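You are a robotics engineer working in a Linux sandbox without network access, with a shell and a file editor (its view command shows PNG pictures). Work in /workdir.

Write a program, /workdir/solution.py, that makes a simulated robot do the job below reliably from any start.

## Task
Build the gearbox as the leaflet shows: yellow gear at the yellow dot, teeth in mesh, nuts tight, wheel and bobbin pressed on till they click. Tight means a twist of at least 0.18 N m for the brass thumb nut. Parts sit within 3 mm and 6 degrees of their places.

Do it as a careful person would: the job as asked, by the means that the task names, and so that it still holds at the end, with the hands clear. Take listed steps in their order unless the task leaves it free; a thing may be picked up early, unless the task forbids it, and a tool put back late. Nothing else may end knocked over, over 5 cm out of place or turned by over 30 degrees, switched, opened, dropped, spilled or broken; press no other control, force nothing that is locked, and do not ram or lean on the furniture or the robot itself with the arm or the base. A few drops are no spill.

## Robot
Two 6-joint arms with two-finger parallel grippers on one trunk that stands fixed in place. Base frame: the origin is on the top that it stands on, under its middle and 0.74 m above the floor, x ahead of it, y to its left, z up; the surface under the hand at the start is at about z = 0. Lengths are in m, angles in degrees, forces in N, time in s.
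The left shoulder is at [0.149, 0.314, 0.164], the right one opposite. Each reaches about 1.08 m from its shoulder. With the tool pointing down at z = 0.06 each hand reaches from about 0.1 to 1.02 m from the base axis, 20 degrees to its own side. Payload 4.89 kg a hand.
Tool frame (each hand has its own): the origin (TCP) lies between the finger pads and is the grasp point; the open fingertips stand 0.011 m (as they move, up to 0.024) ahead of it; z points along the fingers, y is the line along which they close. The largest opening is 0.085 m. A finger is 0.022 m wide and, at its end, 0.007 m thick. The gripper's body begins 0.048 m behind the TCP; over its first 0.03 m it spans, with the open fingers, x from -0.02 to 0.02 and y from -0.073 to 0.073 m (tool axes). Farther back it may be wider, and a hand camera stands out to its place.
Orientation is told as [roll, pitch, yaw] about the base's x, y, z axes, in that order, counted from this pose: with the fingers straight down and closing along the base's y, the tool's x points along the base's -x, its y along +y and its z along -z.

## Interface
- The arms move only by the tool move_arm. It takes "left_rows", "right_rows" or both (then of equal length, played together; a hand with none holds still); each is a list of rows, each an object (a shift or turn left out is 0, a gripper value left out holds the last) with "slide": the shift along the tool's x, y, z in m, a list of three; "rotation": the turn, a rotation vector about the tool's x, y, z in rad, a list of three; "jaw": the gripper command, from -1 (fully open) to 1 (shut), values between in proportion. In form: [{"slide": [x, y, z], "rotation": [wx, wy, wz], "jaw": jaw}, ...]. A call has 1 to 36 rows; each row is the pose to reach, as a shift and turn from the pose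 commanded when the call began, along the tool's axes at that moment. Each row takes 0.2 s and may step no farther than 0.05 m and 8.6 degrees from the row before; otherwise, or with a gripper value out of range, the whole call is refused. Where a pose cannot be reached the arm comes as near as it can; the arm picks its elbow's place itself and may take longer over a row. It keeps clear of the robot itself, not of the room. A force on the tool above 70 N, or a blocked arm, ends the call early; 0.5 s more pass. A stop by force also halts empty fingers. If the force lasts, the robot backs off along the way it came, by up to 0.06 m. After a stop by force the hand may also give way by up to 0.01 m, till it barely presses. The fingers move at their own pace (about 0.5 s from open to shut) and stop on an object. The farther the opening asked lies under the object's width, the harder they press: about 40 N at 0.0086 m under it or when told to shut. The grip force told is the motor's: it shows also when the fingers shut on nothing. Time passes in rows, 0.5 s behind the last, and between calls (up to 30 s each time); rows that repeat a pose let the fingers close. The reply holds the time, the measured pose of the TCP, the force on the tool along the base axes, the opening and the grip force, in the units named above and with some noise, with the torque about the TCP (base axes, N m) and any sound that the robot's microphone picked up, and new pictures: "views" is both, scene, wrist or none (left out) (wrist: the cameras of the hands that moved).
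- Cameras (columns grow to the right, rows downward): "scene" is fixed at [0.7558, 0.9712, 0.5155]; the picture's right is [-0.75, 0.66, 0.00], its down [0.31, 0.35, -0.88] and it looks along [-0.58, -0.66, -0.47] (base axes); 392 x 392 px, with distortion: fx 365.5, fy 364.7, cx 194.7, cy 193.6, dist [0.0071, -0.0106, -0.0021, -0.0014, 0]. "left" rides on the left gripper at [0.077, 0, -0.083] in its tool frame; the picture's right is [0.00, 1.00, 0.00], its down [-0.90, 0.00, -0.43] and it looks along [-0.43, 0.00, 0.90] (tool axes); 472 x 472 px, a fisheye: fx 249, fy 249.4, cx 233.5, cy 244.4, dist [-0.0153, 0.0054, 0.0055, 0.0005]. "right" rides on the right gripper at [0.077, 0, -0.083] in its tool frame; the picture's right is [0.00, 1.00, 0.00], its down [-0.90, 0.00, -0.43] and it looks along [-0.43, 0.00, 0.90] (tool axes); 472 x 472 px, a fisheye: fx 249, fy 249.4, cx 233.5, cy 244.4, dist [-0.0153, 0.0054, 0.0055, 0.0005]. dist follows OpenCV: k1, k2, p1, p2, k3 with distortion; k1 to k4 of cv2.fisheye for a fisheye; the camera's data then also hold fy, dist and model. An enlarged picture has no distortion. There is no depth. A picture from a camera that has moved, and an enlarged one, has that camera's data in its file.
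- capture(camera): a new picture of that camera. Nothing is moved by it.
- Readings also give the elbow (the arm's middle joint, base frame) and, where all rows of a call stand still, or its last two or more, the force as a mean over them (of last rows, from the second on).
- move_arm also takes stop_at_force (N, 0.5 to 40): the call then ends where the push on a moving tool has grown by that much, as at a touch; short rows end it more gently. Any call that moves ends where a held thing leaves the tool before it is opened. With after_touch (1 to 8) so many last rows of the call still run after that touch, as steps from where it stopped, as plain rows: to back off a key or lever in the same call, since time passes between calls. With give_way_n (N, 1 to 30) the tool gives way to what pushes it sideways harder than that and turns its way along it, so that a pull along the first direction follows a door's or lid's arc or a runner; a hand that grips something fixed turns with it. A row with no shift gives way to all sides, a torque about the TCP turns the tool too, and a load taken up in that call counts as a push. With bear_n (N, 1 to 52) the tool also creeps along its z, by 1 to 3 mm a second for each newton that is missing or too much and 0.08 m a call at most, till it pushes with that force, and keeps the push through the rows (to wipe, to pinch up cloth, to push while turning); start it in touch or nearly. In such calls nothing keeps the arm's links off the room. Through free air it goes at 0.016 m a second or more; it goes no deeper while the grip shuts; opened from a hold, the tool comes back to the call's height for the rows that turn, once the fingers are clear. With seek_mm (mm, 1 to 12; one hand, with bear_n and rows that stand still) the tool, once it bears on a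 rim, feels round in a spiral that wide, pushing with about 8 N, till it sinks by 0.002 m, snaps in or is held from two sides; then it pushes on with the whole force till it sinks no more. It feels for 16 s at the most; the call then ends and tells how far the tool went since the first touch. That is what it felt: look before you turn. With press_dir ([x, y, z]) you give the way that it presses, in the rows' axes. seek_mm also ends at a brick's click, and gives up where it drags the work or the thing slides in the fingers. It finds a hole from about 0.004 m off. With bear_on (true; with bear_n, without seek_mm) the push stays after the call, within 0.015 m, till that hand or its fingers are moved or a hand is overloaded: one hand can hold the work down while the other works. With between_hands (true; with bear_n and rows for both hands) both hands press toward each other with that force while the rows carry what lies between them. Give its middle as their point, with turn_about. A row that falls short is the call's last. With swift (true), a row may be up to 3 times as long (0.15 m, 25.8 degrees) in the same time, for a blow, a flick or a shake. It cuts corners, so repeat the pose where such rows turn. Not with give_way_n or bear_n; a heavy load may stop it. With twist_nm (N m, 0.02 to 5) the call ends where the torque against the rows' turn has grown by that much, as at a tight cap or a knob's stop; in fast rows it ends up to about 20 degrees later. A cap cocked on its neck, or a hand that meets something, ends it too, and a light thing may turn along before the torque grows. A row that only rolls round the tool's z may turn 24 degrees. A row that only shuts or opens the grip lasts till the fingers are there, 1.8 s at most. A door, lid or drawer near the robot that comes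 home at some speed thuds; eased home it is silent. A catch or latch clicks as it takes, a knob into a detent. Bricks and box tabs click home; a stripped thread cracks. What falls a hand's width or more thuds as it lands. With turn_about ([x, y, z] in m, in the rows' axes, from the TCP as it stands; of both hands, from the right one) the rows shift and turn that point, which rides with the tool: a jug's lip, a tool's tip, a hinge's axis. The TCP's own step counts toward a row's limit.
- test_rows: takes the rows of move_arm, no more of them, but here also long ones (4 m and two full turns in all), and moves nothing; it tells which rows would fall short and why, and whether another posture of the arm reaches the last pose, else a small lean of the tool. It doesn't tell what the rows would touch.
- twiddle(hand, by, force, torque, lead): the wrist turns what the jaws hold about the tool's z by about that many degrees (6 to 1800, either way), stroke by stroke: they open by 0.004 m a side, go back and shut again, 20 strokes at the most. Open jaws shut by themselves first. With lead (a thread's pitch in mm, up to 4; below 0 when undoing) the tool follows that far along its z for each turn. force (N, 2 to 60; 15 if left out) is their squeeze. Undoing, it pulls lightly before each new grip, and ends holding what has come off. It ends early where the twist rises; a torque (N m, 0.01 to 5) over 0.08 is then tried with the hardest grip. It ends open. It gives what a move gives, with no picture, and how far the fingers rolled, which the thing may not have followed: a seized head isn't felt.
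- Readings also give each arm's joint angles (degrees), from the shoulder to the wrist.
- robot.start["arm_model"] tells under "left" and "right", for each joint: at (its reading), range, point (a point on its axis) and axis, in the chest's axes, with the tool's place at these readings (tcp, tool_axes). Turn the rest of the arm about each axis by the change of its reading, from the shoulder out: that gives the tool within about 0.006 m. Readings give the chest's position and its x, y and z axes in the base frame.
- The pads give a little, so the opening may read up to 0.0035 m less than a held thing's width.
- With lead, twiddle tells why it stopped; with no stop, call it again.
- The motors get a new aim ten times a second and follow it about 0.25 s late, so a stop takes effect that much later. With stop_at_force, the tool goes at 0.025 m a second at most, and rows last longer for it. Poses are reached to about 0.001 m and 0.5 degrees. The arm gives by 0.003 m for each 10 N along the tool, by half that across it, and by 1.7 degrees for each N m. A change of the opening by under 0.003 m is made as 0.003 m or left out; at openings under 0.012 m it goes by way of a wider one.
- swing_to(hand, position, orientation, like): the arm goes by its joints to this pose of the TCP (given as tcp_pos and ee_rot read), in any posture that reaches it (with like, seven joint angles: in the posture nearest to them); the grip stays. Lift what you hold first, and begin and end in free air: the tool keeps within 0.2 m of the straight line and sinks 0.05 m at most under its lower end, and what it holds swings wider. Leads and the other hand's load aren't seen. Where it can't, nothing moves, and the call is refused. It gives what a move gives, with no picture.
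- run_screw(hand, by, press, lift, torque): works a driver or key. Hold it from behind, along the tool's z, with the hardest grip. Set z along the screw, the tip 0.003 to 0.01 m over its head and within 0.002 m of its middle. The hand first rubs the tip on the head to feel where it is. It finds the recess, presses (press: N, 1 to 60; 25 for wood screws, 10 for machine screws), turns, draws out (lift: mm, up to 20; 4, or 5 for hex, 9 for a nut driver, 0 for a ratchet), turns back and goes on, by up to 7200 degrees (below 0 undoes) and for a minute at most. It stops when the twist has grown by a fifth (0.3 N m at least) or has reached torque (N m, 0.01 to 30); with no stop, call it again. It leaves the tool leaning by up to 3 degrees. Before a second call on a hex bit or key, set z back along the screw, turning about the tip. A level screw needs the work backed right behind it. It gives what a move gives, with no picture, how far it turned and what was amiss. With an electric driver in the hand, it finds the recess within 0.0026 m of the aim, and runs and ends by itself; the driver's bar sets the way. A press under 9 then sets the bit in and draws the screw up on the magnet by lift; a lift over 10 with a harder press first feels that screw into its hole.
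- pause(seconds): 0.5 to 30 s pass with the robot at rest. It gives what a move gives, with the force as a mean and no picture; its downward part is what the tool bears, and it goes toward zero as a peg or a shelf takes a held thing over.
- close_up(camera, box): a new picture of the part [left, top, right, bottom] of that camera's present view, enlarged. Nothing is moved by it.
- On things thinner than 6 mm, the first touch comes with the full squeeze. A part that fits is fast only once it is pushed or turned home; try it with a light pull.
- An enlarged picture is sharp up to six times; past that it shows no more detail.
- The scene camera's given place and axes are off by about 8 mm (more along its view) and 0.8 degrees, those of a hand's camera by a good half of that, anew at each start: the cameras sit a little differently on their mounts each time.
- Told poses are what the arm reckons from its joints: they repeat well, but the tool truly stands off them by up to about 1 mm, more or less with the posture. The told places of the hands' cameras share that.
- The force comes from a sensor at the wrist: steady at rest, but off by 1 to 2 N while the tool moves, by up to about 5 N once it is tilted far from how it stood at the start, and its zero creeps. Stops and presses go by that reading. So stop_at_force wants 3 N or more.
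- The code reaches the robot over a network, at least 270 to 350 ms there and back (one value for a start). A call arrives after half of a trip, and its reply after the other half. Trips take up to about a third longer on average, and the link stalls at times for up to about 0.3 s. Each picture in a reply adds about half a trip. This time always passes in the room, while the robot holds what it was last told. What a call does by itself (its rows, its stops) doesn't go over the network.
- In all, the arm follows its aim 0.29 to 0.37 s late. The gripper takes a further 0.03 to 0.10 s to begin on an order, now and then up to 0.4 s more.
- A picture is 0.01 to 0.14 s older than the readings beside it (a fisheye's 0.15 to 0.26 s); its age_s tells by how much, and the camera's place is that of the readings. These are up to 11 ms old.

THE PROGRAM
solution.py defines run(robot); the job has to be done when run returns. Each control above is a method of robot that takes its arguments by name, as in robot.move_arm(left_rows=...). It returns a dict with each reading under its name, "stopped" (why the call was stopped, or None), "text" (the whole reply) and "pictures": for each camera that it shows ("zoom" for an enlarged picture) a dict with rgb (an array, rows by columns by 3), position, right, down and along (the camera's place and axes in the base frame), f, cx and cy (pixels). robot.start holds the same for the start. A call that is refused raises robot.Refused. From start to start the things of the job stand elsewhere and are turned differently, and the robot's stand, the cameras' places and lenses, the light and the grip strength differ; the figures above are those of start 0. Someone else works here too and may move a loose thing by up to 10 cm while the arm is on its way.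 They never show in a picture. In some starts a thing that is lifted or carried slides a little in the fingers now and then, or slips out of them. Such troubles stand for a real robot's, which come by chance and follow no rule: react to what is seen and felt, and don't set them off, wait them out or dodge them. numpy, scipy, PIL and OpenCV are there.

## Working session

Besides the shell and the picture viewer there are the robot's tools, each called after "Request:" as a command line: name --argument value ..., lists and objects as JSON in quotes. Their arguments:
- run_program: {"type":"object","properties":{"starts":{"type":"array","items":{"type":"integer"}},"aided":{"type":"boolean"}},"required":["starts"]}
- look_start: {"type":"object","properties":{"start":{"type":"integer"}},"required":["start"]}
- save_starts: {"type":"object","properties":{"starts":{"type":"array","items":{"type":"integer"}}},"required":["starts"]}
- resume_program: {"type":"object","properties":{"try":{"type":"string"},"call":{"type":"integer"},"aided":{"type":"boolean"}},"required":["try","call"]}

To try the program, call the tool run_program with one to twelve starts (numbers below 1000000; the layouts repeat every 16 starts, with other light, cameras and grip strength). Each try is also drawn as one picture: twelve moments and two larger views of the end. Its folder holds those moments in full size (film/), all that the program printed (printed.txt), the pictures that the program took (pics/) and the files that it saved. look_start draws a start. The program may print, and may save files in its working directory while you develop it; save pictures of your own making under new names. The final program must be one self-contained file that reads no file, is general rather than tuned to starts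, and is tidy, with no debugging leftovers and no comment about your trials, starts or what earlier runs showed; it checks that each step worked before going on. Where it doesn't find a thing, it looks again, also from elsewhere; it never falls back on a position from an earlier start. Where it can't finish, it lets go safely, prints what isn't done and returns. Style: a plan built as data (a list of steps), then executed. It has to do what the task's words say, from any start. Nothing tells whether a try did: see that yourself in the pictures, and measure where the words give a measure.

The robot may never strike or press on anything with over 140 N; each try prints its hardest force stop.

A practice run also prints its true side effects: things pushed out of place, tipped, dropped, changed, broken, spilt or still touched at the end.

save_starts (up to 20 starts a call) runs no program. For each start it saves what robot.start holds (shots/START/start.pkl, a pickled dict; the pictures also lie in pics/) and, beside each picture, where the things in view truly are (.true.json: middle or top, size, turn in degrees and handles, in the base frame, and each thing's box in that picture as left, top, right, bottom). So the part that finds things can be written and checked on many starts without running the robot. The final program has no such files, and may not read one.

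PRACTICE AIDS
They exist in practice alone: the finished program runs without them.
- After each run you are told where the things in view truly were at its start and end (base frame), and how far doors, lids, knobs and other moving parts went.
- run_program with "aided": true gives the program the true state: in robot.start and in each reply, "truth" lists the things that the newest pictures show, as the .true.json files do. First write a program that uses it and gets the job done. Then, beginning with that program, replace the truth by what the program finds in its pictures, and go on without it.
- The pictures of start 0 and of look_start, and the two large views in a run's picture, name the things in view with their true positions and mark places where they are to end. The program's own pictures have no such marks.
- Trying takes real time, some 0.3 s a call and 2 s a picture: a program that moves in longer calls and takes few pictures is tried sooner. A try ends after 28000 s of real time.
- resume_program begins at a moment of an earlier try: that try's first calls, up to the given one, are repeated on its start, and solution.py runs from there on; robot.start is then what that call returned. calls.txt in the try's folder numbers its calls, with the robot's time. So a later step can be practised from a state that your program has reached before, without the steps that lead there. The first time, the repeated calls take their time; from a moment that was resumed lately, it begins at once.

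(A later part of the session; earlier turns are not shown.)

View /workdir/pics/a.png

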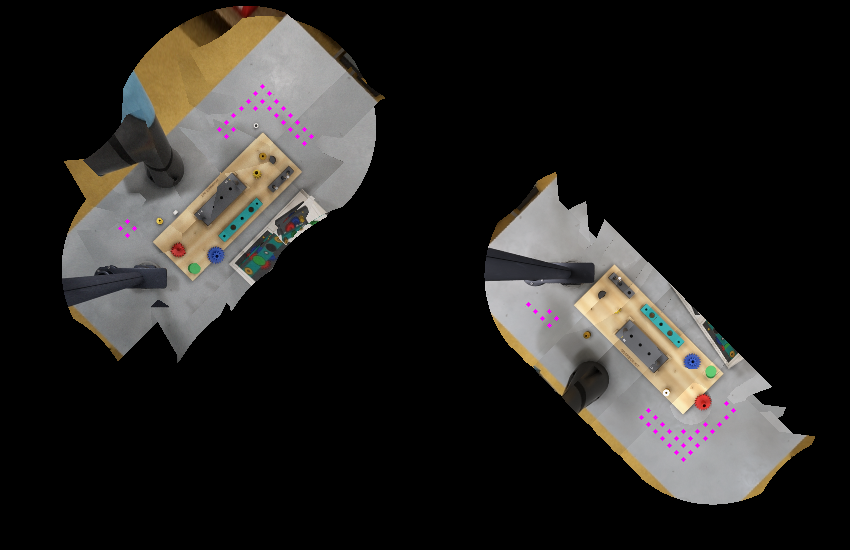

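```bash
cd /workdir && cat build.sh && wc -l src/* && ls && ls dev | head -100
```

```text
#!/bin/bash
# build.sh -> the final program;  build.sh x1 [run call] -> with dev/debug.py and dev/x1.py (and the state of a snapshot)
cd /workdir
if [ -z "$1" ]; then cat src/*.py > solution.py; else cat src/*.py dev/debug.py dev/$1.py > solution.py; fi
if [ -n "$2" ]; then python3 - <<P >> solution.py
import pickle,glob,json
n,_,st='$2'.partition('_');f=glob.glob('runs/%03d_start%s'%(int(n),st or '*'))[0];s=pickle.load(open(f+'/snaps.pkl','rb'))[$3]
print('STATE =',s)
P
fi
python3 -m py_compile solution.py && wc -l solution.py
  254 src/a_geometry.py
  144 src/b_kit.py
  274 src/c_vision.py
  357 src/d_arm.py
  145 src/e_find.py
   55 src/f_grip.py
  520 src/g_job.py
 1749 total
__pycache__
brief.sh
build.sh
dev
lay.py
montage.py
pics
runs
shots
show.sh
solution.py
src
start0
base0.py
cal1.py
cal2.py
cmp.py
debug.py
e1.py
e2.py
e3.py
e4.py
fake.py
kin.py
kin2.py
lib.py
m13.npy
m3.py
m4.py
m5.py
m6.py
m7.py
meas.py
src_030
sub.py
t1.py
t10.py
t11.py
t12.py
t13.py
t14.py
t15.py
t16.py
t17.py
t18.py
t19.py
t2.py
t20.py
t21.py
t22.py
t23.py
t24.py
t25.py
t26.py
t27.py
t28.py
t29.py
t3.py
t30.py
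t31.py
t32.py
t33.py
t34.py
t35.py
t36.py
t37.py
t38.py
t39.py
t4.py
t40.py
t41.py
t42.py
t43.py
t44.py
t45.py
t5.py
t6.py
t7.py
t8.py
t9.py
v.py
x0.py
x1.py
x2.py
x3.py
x4.py
x5.py
x6.py
x7.py
x8.py
x9.py
```

```bash
cd /workdir && cat src/a_geometry.py src/b_kit.py
```

```text
"""Builds the gearbox kit as its leaflet shows.

The job is the list PLAN; class Job carries it out with the arm that stands nearest to the kit.
Parts are found in the hand camera's pictures by their colours and measured by fitting their
outlines. Lengths are in mm, angles in degrees, forces in N; poses are 4 x 4 matrices.
"""
import contextlib
import itertools
from collections import namedtuple

import cv2
import numpy as np
from scipy.spatial import ConvexHull
from scipy.spatial.transform import Rotation


class Trouble(Exception):
    """Something did not go as planned; the message says what."""


# ------------------------------------------------------------------------------------ geometry

UP = np.array([0.0, 0.0, 1.0])
FINGERS_DOWN = np.diag([-1.0, 1.0, -1.0])


def turn(axes, degrees):
    return Rotation.from_euler(axes, degrees, degrees=True).as_matrix()


def pose(position=(0, 0, 0), rotation=np.eye(3)):
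    position, rotation = np.asarray(position, float), np.asarray(rotation)
    frame = np.zeros(np.broadcast_shapes(position.shape[:-1], rotation.shape[:-2]) + (4, 4))
    frame[..., :3, :3], frame[..., :3, 3], frame[..., 3, 3] = rotation, position, 1
    return frame


def nudge(six):
    """The pose made of a shift and a rotation vector."""
    return pose(six[:3], Rotation.from_rotvec(six[3:], degrees=True).as_matrix())


def part_way(start, end, share):
    """The pose that lies this share of the straight way from one pose to another."""
    step = inverse(start) @ end
    return start @ nudge(share * np.r_[step[:3, 3], Rotation.from_matrix(step[:3, :3]).as_rotvec(degrees=True)])


def inverse(frame):
    return np.linalg.inv(frame)


def carry(frame, points):
    """Points given in a frame, as the frame's parent sees them."""
    return np.asarray(points, float) @ frame[:3, :3].T + frame[:3, 3]


def carry_each(frames, points):
    return np.einsum('nij,kj->nki', frames[:, :3, :3], points) + frames[:, None, :3, 3]


def lowest(frames, points, radii=0):
    """The height of the lowest of these points, or balls, given in each of the frames."""
    return (frames[..., 2, :3] @ points.T - radii).min(-1) + frames[..., 2, 3]


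def spun(degrees, axis='z'):
    """Poses turned about one axis by each of these angles."""
    return pose(rotation=turn(axis, np.reshape(degrees, (-1, 1))).reshape(np.shape(degrees) + (3, 3)))


def combined(*choices):
    """Every product of one pose from each of the arrays."""
    frames = np.eye(4)[None]
    for choice in choices:
        frames = (frames[:, None] @ choice.reshape(1, -1, 4, 4)).reshape(-1, 4, 4)
    return frames


def raised(frame, height):
    return pose(np.multiply.outer(height, UP)) @ frame


def backed(tool, distance):
    return tool @ pose(-distance * UP)


def facings(yaws, pitches=0):
    """The tool with its fingers down, at each yaw and pitch; a pitch over 0 lifts the camera's side."""
    return combined(spun(yaws), pose(rotation=FINGERS_DOWN), spun(pitches, 'y'))


def lean_of(axis):
    """The shortest turn that takes the upright to this direction."""
    return Rotation.from_rotvec(unit(np.cross(UP, axis) + [1e-9, 0, 0]) * between(UP, axis), degrees=True)


def dot(a, b):
    return (a * b).sum(-1)


def length(vector):
    return np.linalg.norm(vector, axis=-1)


def unit(vector):
    return vector / np.maximum(length(vector), 1e-9)[..., None]


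def wrap(degrees):
    return (degrees + 180) % 360 - 180


def heading(vector):
    return np.degrees(np.arctan2(vector[..., 1], vector[..., 0]))


def compass(degrees):
    angle = np.radians(degrees)
    return np.stack([np.cos(angle), np.sin(angle), 0 * angle], -1)


def between(a, b):
    return np.degrees(np.arccos(np.clip(dot(unit(a), unit(b)), -1, 1)))


def tilt_of(frame):
    return between(frame[..., :3, 2], UP)


def apart(a, b):
    """How far two poses lie apart: (distance, angle)."""
    cosine = (dot(a[..., :3, :3], b[..., :3, :3]).sum(-1) - 1) / 2
    return length(a[..., :3, 3] - b[..., :3, 3]), np.degrees(np.arccos(np.clip(cosine, -1, 1)))


def off_line(points, start, end):
    """How far points lie from the stretch between start and end."""
    share = np.clip(dot(points - start, end - start) / dot(end - start, end - start), 0, 1)
    return length(points - start - share[..., None] * (end - start))


def grid(xs, ys, z=0.0):
    x, y = np.meshgrid(xs, ys)
    return np.stack([x, y, np.full(x.shape, float(z))], -1)


# -------------------------------------------------------------------------------------- shapes

def circle(radius):
    count = int(np.clip(4 * radius, 16, 48))
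    return radius * compass(np.arange(count) * 360 / count)[:, :2]


def oblong(half_x, half_y):
    return np.array([[half_x, half_y], [-half_x, half_y], [-half_x, -half_y], [half_x, -half_y]], float)


def toothed(count, first, flank):
    """A gear's outline with a tooth at the angle `first`; flank lists a tooth's (radius, half width)."""
    tooth = np.array([(r, -w) for r, w in flank] + list(flank[::-1]))
    return np.vstack([tooth @ turn('z', first + 360 * k / count)[:2, :2].T for k in range(count)])


def rim(corners, z, at=(0, 0)):
    """Points along a level polygon, and its direction at each of them."""
    points, ways = [], []
    for a, b in zip(corners, np.roll(corners, -1, 0)):
        count = int(np.ceil(length(b - a) / 3))
        points += [[*(at + a + (b - a) * (k + 0.5) / count), z] for k in range(count)]
        ways += [[*unit(b - a), 0]] * count
    return np.array(points), np.array(ways)


class Prism:
    """An upright prism whose outline runs anticlockwise round the point `at`."""

    def __init__(self, corners, low, high, at=(0, 0)):
        self.corners = corners[np.argsort(heading(corners))]
        self.low, self.high, self.at = low, high, np.array(at, float)
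        self.radius = length(corners).max()
        self.angles = heading(self.corners)
        self.normals = unit(np.roll(self.corners, -1, 0) - self.corners)[:, ::-1] * [1, -1]
        self.offsets = dot(self.normals, self.corners)
        self.box = np.array([[*(self.at + corners.min(0)), low], [*(self.at + corners.max(0)), high]])
        self.vertices = np.vstack([np.c_[self.corners + self.at, np.full(len(corners), z)] for z in (low, high)])

    def distance(self, points):
        """How far points lie outside the prism; teeth count as a full round."""
        beyond = np.abs(points - self.box.mean(0)) - (self.box[1] - self.box[0]) / 2
        if len(self.corners) > 4:
            beyond = np.stack([length(points[..., :2] - self.at) - self.radius, beyond[..., 2]], -1)
        return length(np.maximum(beyond, 0)) + np.minimum(beyond.max(-1), 0)

    def flanks(self, eye):
        """Points on the upright lines where the side turns away from the eye."""
        seen = self.normals @ (eye[:2] - self.at) > self.offsets
        corners = self.corners[seen != np.roll(seen, 1)] + self.at
        count = int((self.high - self.low) / 2.5)
        heights = self.low + (np.arange(count) + 0.5) * (self.high - self.low) / max(count, 1)
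        return np.c_[np.repeat(corners, count, 0), np.tile(heights, len(corners))]

    def hides(self, points, eye):
        """Which points the prism hides from the eye."""
        way = unit(eye - points) + 1e-9
        crossings = (self.box[:, None] + [[[0.1]], [[-0.1]]] - points) / way
        enter = np.maximum(crossings.min(0).max(1), 1.2)
        leave = np.minimum(crossings.max(0).min(1), length(eye - points))
        hidden = enter < leave
        steps = enter[hidden, None] + (leave - enter)[hidden, None] * np.linspace(0.02, 0.98, 9)
        probes = points[hidden, None, :2] + steps[..., None] * way[hidden, None, :2] - self.at
        side = np.searchsorted(self.angles, heading(probes)) - 1
        hidden[hidden] = (dot(probes, self.normals[side]) < self.offsets[side] - 0.1).any(1)
        return hidden


class Shape:
    """A body made of prisms, with round marks (x, y, z, radius) such as the mouths of holes."""

    def __init__(self, prisms, marks=()):
        self.prisms = prisms
        rims = [rim(p.corners, z, p.at) for p in prisms for z in (p.low, p.high)]
        rims += [rim(circle(radius), z, np.array([x, y])) for x, y, z, radius in marks]
        self.points, self.ways = (np.vstack(column) for column in zip(*rims))
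        corners = np.vstack([p.vertices for p in prisms])
        self.vertices = corners[ConvexHull(corners).vertices]

    def distance(self, points):
        return np.min([prism.distance(points) for prism in self.prisms], 0)

    def hides(self, points, eye):
        return np.any([prism.hides(points, eye) for prism in self.prisms], 0)

    def edges(self, eye, most):
        """The edges that the eye sees: so many points on them at most, and their directions there."""
        flanks = np.vstack([prism.flanks(eye) for prism in self.prisms])
        points = np.vstack([self.points, flanks])
        ways = np.vstack([self.ways, np.tile(UP, (len(flanks), 1))])
        chosen = np.arange(len(points)) * 0.618034 % 1 < most / len(points)
        points, ways = points[chosen], ways[chosen]
        seen = ~self.hides(points, eye) & (length(np.cross(ways, unit(eye - points))) > 0.25)
        return points[seen], ways[seen]


def drum(radius, low, high, at=(0, 0)):
    return Prism(circle(radius), low, high, at)


def block(half_x, half_y, low, high, at=(0, 0)):
    return Prism(oblong(half_x, half_y), low, high, at)


# A shape at a pose.
Thing = namedtuple('Thing', 'shape pose')

# ------------------------------------------------------------------------------------- the kit

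BOARD_HALF = (310, 110)
BOARD_TOP = 14
PLATE_TOP = 30
BASE_ON_BOARD = (0, -35)
RACK_ON_BOARD = (-230, 70)
RACK_HOLES = [(x, 70, 0) for x in (-275, -230, -185)]
BAR_ON_BOARD = (0, 70)
PEGS = [(-245, -75), (-175, -5), (165, -15), (185, 55), (260, -15)]
BAR_RESTS = [(-80, 70), (80, 70)]
BRACKETS = [(x, y) for x in (-111, 111) for y in (-70, 0)]
BOARD = Shape([block(*BOARD_HALF, -20, BOARD_TOP)] + [drum(5.5, 0, 20, at) for at in PEGS]
              + [block(4, 16, 0, 26, at) for at in BAR_RESTS] + [block(12, 12, 0, 22, at) for at in BRACKETS])
RACK = Shape([block(60, 14, 0, 30, RACK_ON_BOARD)])
LEVELS = (0, BOARD_TOP, 18, 26, PLATE_TOP)  # table, board, floor of the rack, rest of the bar, plate
LEAFLET = Shape([block(350, 70, -80, 310, (0, 70))])  # the room in which it may stand, leaning back
LEAFLET_ON_BOARD = pose((0, 120, 0), turn('x', -29))

# The gearbox's frame: the origin lies in the middle of the plate's top, the yellow dot toward -x.
INPUT, MIDDLE, OUTPUT = -52.5, -7.5, 37.5
STUDS = (-100, 100)
DOT = (-78, -25.9, 0)
BASE = Shape([block(114, 38, -16, 0)] + [drum(9, 0, 38.5, (x, 0)) for x in STUDS]
             + [drum(3, 38.5, 59.5, (x, 0)) for x in STUDS],
             [(x, 0, -0.5, 5.15) for x in (INPUT, MIDDLE, OUTPUT)] + [(*DOT, 5.05)])

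BIG_WHEEL = toothed(20, 9, [(26.2, 2.3), (29.5, 2.1), (32.3, 1.0)])
PINION = toothed(10, 0, [(11.3, 2.0), (14.5, 2.3), (17.4, 0.8)])


class Part(Shape):
    """A kind of part. Its frame has the origin in the middle of its foot and z along its axis.

    band    where the fingers may take it: width, lowest and highest point
    tips    the height of the fingertips in the straight grip from above
    rights  the lean from which it sinks back onto its foot by itself
    slant   the largest angle between its axis and the fingers with which it is fitted
    period  the least turn about the axis that leaves it as it was; 0 if it is round
    even    whether either end may be its foot
    rests   the other leans at which it can be put down
    kind    the part of the plan that it is, if this is only another way of handling that
    """

    def __init__(self, name, colour, height, prisms, marks, band, tips, rights,
                 slant=30, period=0, even=False, rests=(), kind=None):
        super().__init__(prisms, marks)
        self.name, self.colour, self.height, self.band, self.tips = name, colour, height, band, tips
        self.rights, self.slant, self.period, self.even, self.rests = rights, slant, period, even, rests
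        self.kind, self.width = kind or self, band[0]
        self.middle = height / 2 * UP
        self.extent = length(self.vertices - self.middle).max()


def bore(*heights, radius=5.2):
    return [(0, 0, z, radius) for z in heights]


AXLE = Part('steel axle', 'steel', 60, [drum(5, 1, 59)], bore(0, 60, radius=4.1),
            band=(10, 34, 60), tips=38, rights=0, slant=62, even=True, rests=(90,))
SPACER = Part('white spacer', 'white', 12, [drum(9, 0.3, 11.7)], bore(0.7, 11.3),
              band=(18, 0, 12), tips=2.5, rights=25, even=True)
BLUE = Part('blue double gear', 'blue', 26,
            [Prism(BIG_WHEEL, 0.7, 9.7), Prism(PINION, 9.7, 23), drum(8.2, 23, 25.7)], bore(0.8, 25.4),
            band=(34, 11, 24), tips=12.5, rights=15, period=36)
UPTURNED_BLUE = Part(BLUE.name, 'blue', 26, BLUE.prisms, bore(0.8, 25.4),
                     band=(64, 0.7, 9.7), tips=1, rights=64, period=18, rests=(180,), kind=BLUE)
RED = Part('large red gear', 'red', 47, [Prism(BIG_WHEEL, 0.5, 9.5), drum(9, 9.5, 46.2)], bore(0.8, 46.2),
           band=(18, 23, 47), tips=25, rights=15, period=18)
YELLOW = Part('small yellow gear', 'yellow', 59, [Prism(PINION, 0.5, 9.5), drum(9, 9.5, 58.3)], bore(0.8, 58.2),
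              band=(18, 33, 59), tips=35, rights=5, period=36)
BAR = Part('teal bridge bar', 'teal', 8, [block(114, 16, 0, 8)],
           [(x, 0, 7, radius) for x, radius in
            ((STUDS[0], 3.5), (INPUT, 9.3), (MIDDLE, 5.3), (OUTPUT, 9.3), (STUDS[1], 3.5))],
           band=(32, 0, 8), tips=-3, rights=3, period=360)
NUT = Part('brass thumb nut', 'yellow', 16, [drum(7.5, 0.5, 5), drum(13.1, 5.5, 15.3)],
           bore(0, 16, radius=4.2) + bore(5, 16, radius=12.2),
           band=(26, 5, 16), tips=4, rights=10, slant=3, rests=(44, 90))
WHEEL = Part('black hand wheel', 'black', 18, [drum(17.1, 0.3, 17.2)], bore(0.8, radius=9.2),
             band=(34, 0, 18), tips=3, rights=20, rests=(90,))
BOBBIN = Part('green bobbin', 'green', 30, [drum(19, 0.3, 2.6), drum(13, 2.6, 27.4), drum(19, 27.4, 29.6)],
              bore(0.8, radius=9.2), band=(38, 0, 30), tips=1.5, rights=15, rests=(90,))

# One step fits one part at x in the gearbox's frame. Its foot first meets the gearbox at the height
# `mouth` and slides down to `rest`; the method of Job named in `finish` takes it on to `seat`.
Step = namedtuple('Step', 'label part x mouth rest seat finish')

PLAN = [
    Step('axle at the yellow dot', AXLE, INPUT, 0, -12, -12, None),
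    Step('middle axle', AXLE, MIDDLE, 0, -12, -12, None),
    Step('far axle', AXLE, OUTPUT, 0, -12, -12, None),
    Step('spacer on the far axle', SPACER, OUTPUT, 48, 0, 0, None),
    Step('blue gear on the middle axle', BLUE, MIDDLE, 48, 0, 0, None),
    Step('red gear in mesh on the far axle', RED, OUTPUT, 48, 12, 12, None),
    Step('yellow gear in mesh at the yellow dot', YELLOW, INPUT, 48, 0, 0, None),
    Step('spacer on the blue gear', SPACER, MIDDLE, 48, 26, 26, None),
    Step('bridge bar on the posts', BAR, 0, 60, 38.7, 38.7, None),
    Step('nut tight at the yellow dot', NUT, STUDS[0], 60, 52.7, 47, 'tighten'),
    Step('far nut tight', NUT, STUDS[1], 60, 52.7, 47, 'tighten'),
    Step('bobbin clicked onto the red gear', BOBBIN, OUTPUT, 59, 50.2, 49, 'press_home'),
    Step('hand wheel clicked onto the yellow gear', WHEEL, INPUT, 59, 50.2, 49, 'press_home'),
]
PARTS = list(dict.fromkeys(step.part for step in PLAN))
TIGHT = 0.18  # N m


def middle_of(thing):
    return carry(thing.pose, thing.shape.middle)


# ------------------------------------------------------------------------------------ the hand

PAD_HALF_WIDTH = 11
PAD_LENGTH = 36
PITCHES = np.arange(-60, 71, 5)


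def tip_reach(gap):
    """How far the fingertips stand ahead of the TCP at an opening."""
    return np.interp(gap, [0, 17, 30, 42.5, 55, 68.4, 85], [24, 24.2, 23.6, 22.1, 20, 16.7, 10.8])


def hand_shape(gap):
    """What the hand's camera sees of the hand, in the tool's frame."""
    tip = tip_reach(gap)
    prisms = [block(21, 40, -80, -46)]
    for side in (-1, 1):
        prisms.append(block(12, 7.5, tip - 40, tip + 1.5, (0, side * (gap / 2 + 7.5))))
        prisms.append(block(20, 30, -80, tip - 38, (0, side * (gap / 2 + 31))))
    return Shape(prisms)


def hand_balls(gap):
    """The hand as balls (x, y, z, radius) in the tool's frame, with a margin on all but the fingers."""
    tip, half = tip_reach(gap), gap / 2
    balls = [(0, 0, -115, 43), (0, 0, -150, 43), (0, 0, -195, 46), (80, 0, -93, 28), (55, 0, -108, 14)]
    for side in (-1, 1):
        for back, thick in ((0, 7), (7, 13.5), (19, 13.5), (31, 13.5)):
            balls += [(x * PAD_HALF_WIDTH, side * (half + y), tip - back, 0) for x in (-1, 0, 1) for y in (0, thick)]
        balls += [(x, side * (half + y), tip - 48, 14) for x in (-5, 5) for y in (4, 19)]
        balls += [(0, side * (half / 2 + 39), tip / 2 - 60, 18), (0, side * 60, -72, 18),
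                  (0, side * 15, -68, 24), (-57, side * 15, -78, 5), (-57, side * 15, -122, 5)]
    return np.array(balls, float)
```

```bash
cd /workdir && cat src/c_vision.py src/e_find.py
```

```text
# -------------------------------------------------------------------------------------- vision

class Camera:
    """What is known of a hand's camera: its pose in the tool's frame, and its colour cast."""

    def __init__(self, picture, tool):
        axes = Rotation.from_matrix(np.column_stack([picture['right'], picture['down'], picture['along']]))
        self.mount = inverse(tool) @ pose(1000 * np.asarray(picture['position']), axes.as_matrix())
        self.gains = np.ones(3, np.float32)


class View:
    """A picture of a hand's camera, taken with the tool at `tool` and opened to `gap`."""

    def __init__(self, picture, camera, tool, gap):
        self.camera, self.tool, self.gap = camera, tool, gap
        self.rgb = picture['rgb'].astype(np.float32)
        self.focal = np.array([picture['f'], picture.get('fy', picture['f'])])
        self.centre = np.array([picture['cx'], picture['cy']])
        self.fisheye = picture['dist'] if picture.get('model') == 'fisheye' else None
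        self.hand = hand_shape(gap)
        self.slope_maps = {}

    @property
    def frame(self):
        return self.tool @ self.camera.mount

    @property
    def eye(self):
        return self.frame[:3, 3]

    def project(self, points, frame=None):
        local = carry(inverse(self.frame if frame is None else frame), points)
        if self.fisheye is None:
            return self.centre + self.focal * local[..., :2] / np.maximum(local[..., 2:], 1)
        angle = np.arctan2(length(local[..., :2]), local[..., 2])
        bent = angle * (1 + sum(k * angle ** (2 * i + 2) for i, k in enumerate(self.fisheye)))
        return self.centre + self.focal * unit(local[..., :2]) * bent[..., None]

    def scale(self, point):
        """Pixels to the mm at a point."""
        return self.focal[0] / (length(point - self.eye) if self.fisheye is not None
                                else max(dot(point - self.eye, self.frame[:3, 2]), 1))

    def sees(self, points, others=()):
        """Which points lie in the picture, hidden neither by the hand nor by the other things."""
        pixels = self.project(points)
        seen = ((pixels > 3) & (pixels < np.array(self.rgb.shape[1::-1]) - 4)).all(1)
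        seen &= between(points - self.eye, self.frame[:3, 2]) < 56
        for shape, frame in [Thing(self.hand, self.tool), *others]:
            seen[seen] = ~shape.hides(carry(inverse(frame), points[seen]), carry(inverse(frame), self.eye))
        return seen

    def colours(self, points):
        """The colours at a 2-d array of points, freed from the camera's cast."""
        return sample(self.rgb, self.project(points)) * self.camera.gains

    def slopes(self, blur):
        """The colour steps toward the right and downward, at a blur in pixels."""
        blur = max(1.0, round(2 * blur) / 2)
        if blur not in self.slope_maps:
            smooth = cv2.GaussianBlur(self.rgb, (0, 0), blur) * float(2.5 * np.hypot(blur, 1) / 8)
            self.slope_maps[blur] = [cv2.Sobel(smooth, cv2.CV_32F, *order) for order in ((1, 0), (0, 1))]
        return self.slope_maps[blur]

    def edges(self, shape, frame, others=(), most=2000):
        """A shape's edges in this picture: its points, their pixels and the normals there."""
        points, ways = shape.edges(carry(inverse(frame), self.eye), most)
        seen = self.sees(carry(frame, points), others)
        points, ways = points[seen], ways[seen]
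        pixels = self.project(carry(frame, points))
        return points, pixels, unit(self.project(carry(frame, points + 0.2 * ways)) - pixels)[:, ::-1] * [1, -1]


def sample(image, pixels):
    pixels = pixels.astype(np.float32)
    return cv2.remap(image, pixels[..., 0], pixels[..., 1], cv2.INTER_LINEAR, borderMode=cv2.BORDER_REPLICATE)


def firmness(step):
    """How surely a colour step of this size is an edge, from 0 to 1."""
    return step ** 2 / (step ** 2 + 14.0 ** 2)


Match = namedtuple('Match', 'view points pixels normals weights scale')


def match_edges(view, shape, frame, reach, others=()):
    """For each point on the shape's edges, the best edge in the picture within `reach` mm across it."""
    points, pixels, normals = view.edges(shape, frame, others)
    scale = view.scale(frame[:3, 3])
    if not len(points):
        return Match(view, points, pixels, normals, np.zeros(0), scale)
    offsets = np.linspace(-1, 1, 25) * max(reach * scale, 2)
    probes = pixels[:, None] + offsets[None, :, None] * normals[:, None]
    right, down = (sample(slope, probes) for slope in view.slopes(reach * scale / 6))
    across = length(right * normals[:, None, :1] + down * normals[:, None, 1:])
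    along = length(right * normals[:, None, 1:] - down * normals[:, None, :1])
    peaks = (across[:, 1:-1] > across[:, :-2]) & (across[:, 1:-1] >= across[:, 2:])
    merit = peaks * np.maximum(across - along, 0)[:, 1:-1]
    best = (np.sqrt(merit) * (1 - 0.6 * (offsets[1:-1] / offsets[-1]) ** 2)).argmax(1)
    rows = np.arange(len(points))
    before, peak, after = (across[rows, best + k] for k in range(3))
    fine = np.clip(0.5 * (before - after) / np.minimum(before - 2 * peak + after, -1e-6), -1, 1)
    shift = offsets[best + 1] + fine * (offsets[1] - offsets[0])
    return Match(view, points, pixels + shift[:, None] * normals, normals, firmness(merit[rows, best]), scale)


def misfits(match, frame, mount=None):
    """How far, in mm, the shape at this pose lies beside the matched edges."""
    camera = match.view.frame if mount is None else match.view.tool @ mount
    return dot(match.view.project(carry(frame, match.points), camera) - match.pixels, match.normals) / match.scale


def settle(errors, values, weights, spread):
    """Robust least squares: the values that make errors(values) small, each held near 0 to about 1."""
    weights = weights * min(1.0, 60 / max(weights.sum(), 1)) / 0.25 ** 2
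    for _ in range(4):
        now = errors(values)
        slopes = np.column_stack([errors(values + 1e-3 * row) - now for row in np.eye(len(values))]) / 1e-3
        weighted = slopes.T * weights / (1 + (now / spread) ** 2)
        values = values - np.linalg.solve(weighted @ slopes + np.eye(len(values)), weighted @ now + values)
    return values


Fit = namedtuple('Fit', 'pose support')


def fit_pose(views, shape, guess, slack, others=(), about=None, reaches=(2.0, 1.4, 1.0, 0.7)):
    """Fits a shape's edges to the pictures. `slack` tells how far it may shift along and turn about
    the axes of the frame `about`, or else its own. Support is the share of its edges that are found."""
    about = guess if about is None else about
    relative = inverse(about) @ guess
    slack = np.array(slack, float)
    free = np.flatnonzero(slack)

    def placed(values):
        six = np.zeros(6)
        six[free] = values * slack[free]
        return about @ nudge(six) @ relative

    def errors(values):
        frame = placed(values)
        return np.concatenate([misfits(match, frame) for match in matches])

    found = np.zeros(len(free))
    for reach in reaches:
        matches = [match_edges(view, shape, placed(found), reach, others) for view in views]
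        weights = np.concatenate([match.weights for match in matches])
        if len(weights) < 12:
            return Fit(guess, 0.0)
        found = settle(errors, found, weights, reach / 3)
    return Fit(placed(found), float(np.mean(weights * np.exp(-(errors(found) / 0.5) ** 2))))


def search_poses(views, shape, guesses, shifts, grain, others=()):
    """Tries each guessed pose at each shift, `grain` mm apart, and gives the fits, the best first."""
    middle = guesses[0][:3, 3]
    ways = compass(np.arange(12) * 15.0)[:, :2].astype(np.float32)
    scores = np.zeros((len(guesses), len(shifts)))
    for view in views:
        scale = view.scale(middle)
        right, down = view.slopes(grain * scale / 4)
        steps = np.array([length(right * x + down * y) for x, y in ways])
        size = 2 * int(grain * scale / 3) + 1
        maps = np.array([cv2.dilate(layer, np.ones((size, size), np.uint8))
                         for layer in firmness(np.maximum(steps - 1.5 * np.roll(steps, 6, 0), 0) / 2)])
        maps[:, [0, -1]] = maps[:, :, [0, -1]] = 0
        moves = view.project(middle + shifts) - view.project(middle)
        in_the_way = [other for other in others if not view.sees(carry(guesses[0], shape.points), [other]).all()]
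        for row, guess in zip(scores, guesses):
            _, pixels, normals = view.edges(shape, guess, in_the_way, 240)
            u, v = np.clip(np.rint(pixels + moves[:, None]).astype(int), 0, len(maps[0]) - 1).T
            row += maps[np.rint(heading(normals) / 15).astype(int)[:, None] % 12, v, u].sum(0) / (len(u) + 10)
    fits = [Fit(pose(shifts[row.argmax()]) @ guess, row.max() / len(views)) for row, guess in zip(scores, guesses)]
    return sorted(fits, key=lambda fit: -fit.support)


def level_shifts(extent, step):
    line = np.arange(-extent, extent + step / 2, step)
    shifts = grid(line, line).reshape(-1, 3)
    return shifts[length(shifts) <= extent + step / 2]


def ramp(value, low, high):
    return np.clip((value - low) / (high - low), 0, 1)


def likeness(rgb, colour, or_glare=False):
    """How much each pixel looks like a part of this colour, from 0 to 1. Brass in glare is as pale as the wood."""
    r, g, b = np.moveaxis(rgb + 6, -1, 0)
    if colour == 'red':
        return ramp(r / np.maximum(g, b), 1.6, 2.0)
    if colour == 'blue':
        return ramp(b / r, 1.5, 1.9) * ramp(b / g, 1.2, 1.4)
    if colour == 'green':
        return ramp(g / np.maximum(r, b), 1.2, 1.35)
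    if colour == 'teal':
        return ramp(np.minimum(g, b) / r, 1.3, 1.7) * ramp(g / b, 0.8, 0.9) * ramp(b / g, 0.75, 0.85)
    if colour == 'yellow':
        pale = or_glare * ramp(g, 220, 240) * ramp(g / b, 1.1, 1.25)
        return np.maximum(ramp(g / b, 1.7, 2.2), pale) * ramp(g / r, 0.45, 0.55) * ramp(r / g, 0.9, 1.0)
    greyness = np.minimum(np.minimum(r, g), b) / np.maximum(np.maximum(r, g), b)
    return ramp(greyness, 0.78, 0.88) if colour == 'white' else ramp(greyness, 0.72, 0.84)


def humps(image, span):
    """How far each pixel rises above all straight lines through it that are `span` pixels long."""
    levels = []
    for way in compass(np.arange(0, 180, 15))[:, :2]:
        line = np.zeros((span + 1, span + 1), np.uint8)
        x, y = np.rint(span / 2 * (1 + np.outer(np.linspace(-1, 1, 2 * span), way))).astype(int).T
        line[y, x] = 1
        levels.append(cv2.morphologyEx(image, cv2.MORPH_OPEN, line))
    return image - np.max(levels, 0)


def find_board(views):
    """The kit board's pose, and how well its pattern of wood, grey and teal fits there."""
    cell = 5.0
    points = grid(np.arange(-150, 950, cell), np.arange(-950, 950, cell), 20)
    total, count = np.zeros((2,) + points.shape[:2], np.float32)
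    for view in views:
        seen = view.sees(points.reshape(-1, 3)).reshape(count.shape)
        weight = seen / length(points - view.eye) ** 6
        r, _, b = np.moveaxis(view.colours(points) + 6, -1, 0)
        total += weight * np.clip((r - b) / (r + b), -0.2, 0.28) * 1e16
        count += weight * 1e16
    seen = (count > 0).astype(np.float32)
    warmth = total / np.maximum(count, 1e-9)
    line = np.arange(-76, 77) * cell
    best = Fit(np.eye(4), 0.0)
    for yaw in np.arange(0, 360, 2.5):
        local = (grid(line, line) @ turn('z', yaw))[..., :2]

        def patch(centre, half):
            return (np.abs(local - centre) < half).all(-1).astype(np.float32)

        def summed(image, kernel):
            return cv2.filter2D(image, -1, kernel, borderType=cv2.BORDER_CONSTANT)

        window = patch((0, 0), np.add(BOARD_HALF, 35))
        pattern = (patch((0, 0), BOARD_HALF) - patch(BASE_ON_BOARD, (114, 38))
                   - patch(RACK_ON_BOARD, (60, 14)) - 1.5 * patch(BAR_ON_BOARD, (114, 16)))
        n = summed(seen, window) + 1
        sum_p, sum_w = summed(seen, pattern), summed(warmth, window)
        spread = (summed(seen, pattern ** 2) - sum_p ** 2 / n) * (summed(warmth ** 2, window) - sum_w ** 2 / n)
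        score = (summed(warmth, pattern) - sum_p * sum_w / n) / np.sqrt(np.maximum(spread, 1) * window.sum() / n)
        at = np.unravel_index(score.argmax(), score.shape)
        if score[at] > best.support:
            best = Fit(pose(points[at] * [1, 1, 0], turn('z', yaw)), float(score[at]))
    return best


def calibrate(views, poses, others):
    """Corrects the camera's mount so that the poses at which the views show the base become one."""
    camera, told = views[0].camera, views[0].camera.mount
    slack = np.array([5, 5, 9, 0.6, 0.6, 0.6, 30, 30, 0.5, 0, 0, 5])
    guess = pose([*poses[0][:2, 3], PLATE_TOP], turn('z', heading(poses[0][:3, 0])))

    def errors(values):
        mount, base = told @ nudge((values * slack)[:6]), guess @ nudge((values * slack)[6:])
        return np.concatenate([misfits(match, base, mount) for match in matches])

    found = np.zeros(12)
    for reach, spread in ((1.0, 10), (1.0, 1), (1.0, 0.4), (0.7, 0.3)):
        matches = [match_edges(view, BASE, frame, reach, others) for view, frame in zip(views, poses)]
        weights = np.concatenate([match.weights for match in matches])
        found = settle(errors, found, weights, spread)
        camera.mount = told @ nudge((found * slack)[:6])
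        poses = [guess @ nudge((found * slack)[6:])] * len(views)
    return Fit(poses[0], float(np.mean(weights * np.exp(-(errors(found) / 0.5) ** 2))))


# ------------------------------------------------------------------------------- finding parts

def find_base(view, guess, others):
    """The base's pose in one picture: near the guess, either way round, and as high as it seems from there."""
    guesses = combined(raised(guess, np.arange(-20, 21, 5)), spun([0, 180]), spun(np.arange(-4.5, 4.6, 1.5)))
    fits = [fit_pose([view], BASE, rough.pose, (5, 5, 5, 0.5, 0.5, 2), others, reaches=(3, 2, 1.2, 0.8))
            for rough in search_poses([view], BASE, guesses, level_shifts(32, 1.5), 3, others)[:3]]
    return max(fits, key=lambda fit: fit.support)


class Overview:
    """Wide pictures of the board and the table round it, redrawn as seen from straight above."""

    CELL = 2.0
    # A grey part shows as a patch shorter than so many cells; bright and dark ones count by these weights.
    GREYS = {'white': (18, 1, 0.6), 'black': (30, 0, 1), 'steel': (44, 1, 1)}

    def __init__(self, views, room):
        self.views = views
        self.points = carry(room.board, grid(np.arange(-520, 520, self.CELL), np.arange(-420, 260, self.CELL)))
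        ground = room.ground(self.points)
        self.points[..., 2] = ground + 8
        self.weights = [unit(view.eye - self.points)[..., 2] ** 8 for view in views]
        self.leave_out([thing for thing in room.things() if thing.shape is not BOARD])
        table = np.vstack([view.colours(self.points)[(weight > 0.2) & (ground < BOARD_TOP / 2)]
                           for view, weight in zip(views, self.weights)])
        grey = np.median(unit(table + 1), 0)
        views[0].camera.gains *= grey.mean() / grey
        self.maps = [view.colours(self.points) for view in views]
        self.cluttered = ground > BOARD_TOP + 5

    def leave_out(self, things):
        """Takes from each map what these things hide in it, with a margin."""
        for view, weight in zip(self.views, self.weights):
            seen = view.sees(self.points.reshape(-1, 3), things).reshape(weight.shape)
            weight *= cv2.erode(seen.astype(np.uint8), np.ones((7, 7)))

    def marks(self, rgb, colour):
        """How much each cell of one map stands out as a part of this colour."""
        like = likeness(rgb, colour)
        if colour not in self.GREYS:
            return np.maximum(like - cv2.medianBlur((255 * like).astype(np.uint8), 75) / 255, 0)
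        span, if_bright, if_dark = self.GREYS[colour]
        shade = np.log(cv2.GaussianBlur(rgb[..., 2], (0, 0), 0.7) + 12)
        marks = if_bright * ramp(humps(shade, span), 0.03, 0.2) + if_dark * ramp(humps(-shade, span), 0.1, 0.6)
        return like * marks * np.where(self.cluttered, 0.3, 1)

    def places(self, colour, count):
        """The likeliest places for a part of this colour, the best first."""
        def blurred(image):
            return cv2.GaussianBlur(image.astype(np.float32), (0, 0), 6 / self.CELL)

        salience = (sum(blurred(self.marks(rgb, colour) * weight) for rgb, weight in zip(self.maps, self.weights))
                    / (sum(blurred(weight) for weight in self.weights) + 0.2))
        places = []
        while len(places) < count and salience.max() > 0.04:
            labels = cv2.connectedComponents((salience > 0.5 * salience.max()).astype(np.uint8))[1]
            patch = labels == labels.flat[salience.argmax()]
            places.append(np.average(self.points[patch], 0, salience[patch]))
            salience[cv2.dilate(patch.astype(np.uint8), np.ones((11, 11))) > 0] = 0
        return places


def spins_of(part, pace):
    """The turns about its axis that make a part look different, `pace` mm apart at its rim."""
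    return spun(np.linspace(0, part.period, 1 + int(np.radians(part.period) * part.extent / pace), endpoint=False))


def standing_ways(part):
    """The ways in which a part may stand on an end."""
    return combined(spun([0] if part.even or part is BAR else [0, 180], 'y'), spins_of(part, 2.5))


def lying_ways(part):
    """The ways in which a part may lean or lie."""
    if part is BAR:
        return combined(spins_of(part, 5), np.r_[spun([-6, 6], 'y'), spun([-20, 20], 'x')])
    tilts = np.arange(15, 91 if part.even else 136, 15)
    leans = [combined(spun(np.arange(0, 360, 30 if tilt < 30 else 15)), spun(tilt, 'y')) for tilt in tilts]
    return combined(np.concatenate(leans), spins_of(part, 5))


def resting(part, turns, place):
    """The poses of a part so turned, with its middle over `place` and its lowest point at that height."""
    frames = pose(place) @ turns @ pose(-part.middle)
    return raised(frames, place[..., 2] + 0.4 - lowest(frames, part.vertices))


def colour_share(views, part, frame):
    """How much of the part at this pose has the part's colour in the pictures."""
    inner = np.vstack([0.7 * prism.vertices + 0.3 * prism.box.mean(0) for prism in part.prisms])
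    return float(np.mean([likeness(view.colours(carry(frame, inner)[None]), part.colour, True) for view in views]))


def best_of(fits, views, part, room):
    """Of the fits that could be true, the one that edges and colour support best."""
    fits = [Fit(fit.pose, fit.support * ramp(colour_share(views, part, fit.pose), 0.05, 0.3)) for fit in fits
            if room.sunk(Thing(part, fit.pose)) < 2]
    return max(fits, key=lambda fit: fit.support, default=Fit(None, 0.0))


def rough_poses(views, part, guesses, shifts, grain, others):
    """The most promising of these poses at these shifts. The bar may also lie far along its length from them."""
    roughs = search_poses(views, part, guesses, shifts, grain, others)[:10]
    if part is BAR:
        guesses = combined(roughs[0].pose, pose(grid(np.arange(-100, 101, 10), 0)), spun([0, 180]), spun([-1, 0, 1]))
        roughs += search_poses(views, part, guesses, level_shifts(6, 1.5), grain, others)[:3]
    return [rough.pose for rough in roughs]


def find_standing(views, part, place, room):
    """The best pose of a part that stands on an end on one of the level tops near a place."""
    others = room.things()
    levels = [level for level in room.board[2, 3] + np.array(LEVELS) if abs(level - place[2]) < 17] or [place[2]]
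    guesses = np.concatenate([resting(part, standing_ways(part), np.r_[place[:2], level]) for level in levels])
    fits = [fit_pose(views, part, rough, (3, 3, 0.5, 0, 0, 4 if part.period else 0), others)
            for rough in rough_poses(views, part, guesses, level_shifts(12, 1.5), 2, others)]
    return best_of(fits, views, part, room)


def find_anyhow(views, part, place, room):
    """The best pose of a part that stands, leans or lies in any way near a place."""
    others = room.things()
    heights = np.arange(-min(15, place[2] + 2), 15.1, 2.5)
    shifts = (level_shifts(part.extent if part is AXLE else 12, 2)[:, None] + np.outer(heights, UP)).reshape(-1, 3)
    guesses = resting(part, np.r_[standing_ways(part), lying_ways(part)], place)
    fits = [fit_pose(views, part, rough, (3, 3, 3, 8, 8, 4 if part.period else 0), others,
                     rough @ pose(part.middle), (3, 2, 1.4, 1, 0.7))
            for rough in rough_poses(views, part, guesses, shifts, 2.2, others)]
    return best_of(fits, views, part, room)


def identify(views, parts, place, room):
    """Which of the parts lies near a place, and how; and the support for that. Standing is the likelier way."""
    found, best = None, 0.0
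    for find, odds in ((find_standing, 1), (find_anyhow, 1.15)):
        for part in parts:
            fit = find(views, part, place, room)
            if fit.support > odds * best:
                upturned = part is BLUE and tilt_of(fit.pose) > 110
                found, best = Thing(UPTURNED_BLUE if upturned else part, fit.pose), fit.support
        if best > 0.6:
            break
    return found, best
```

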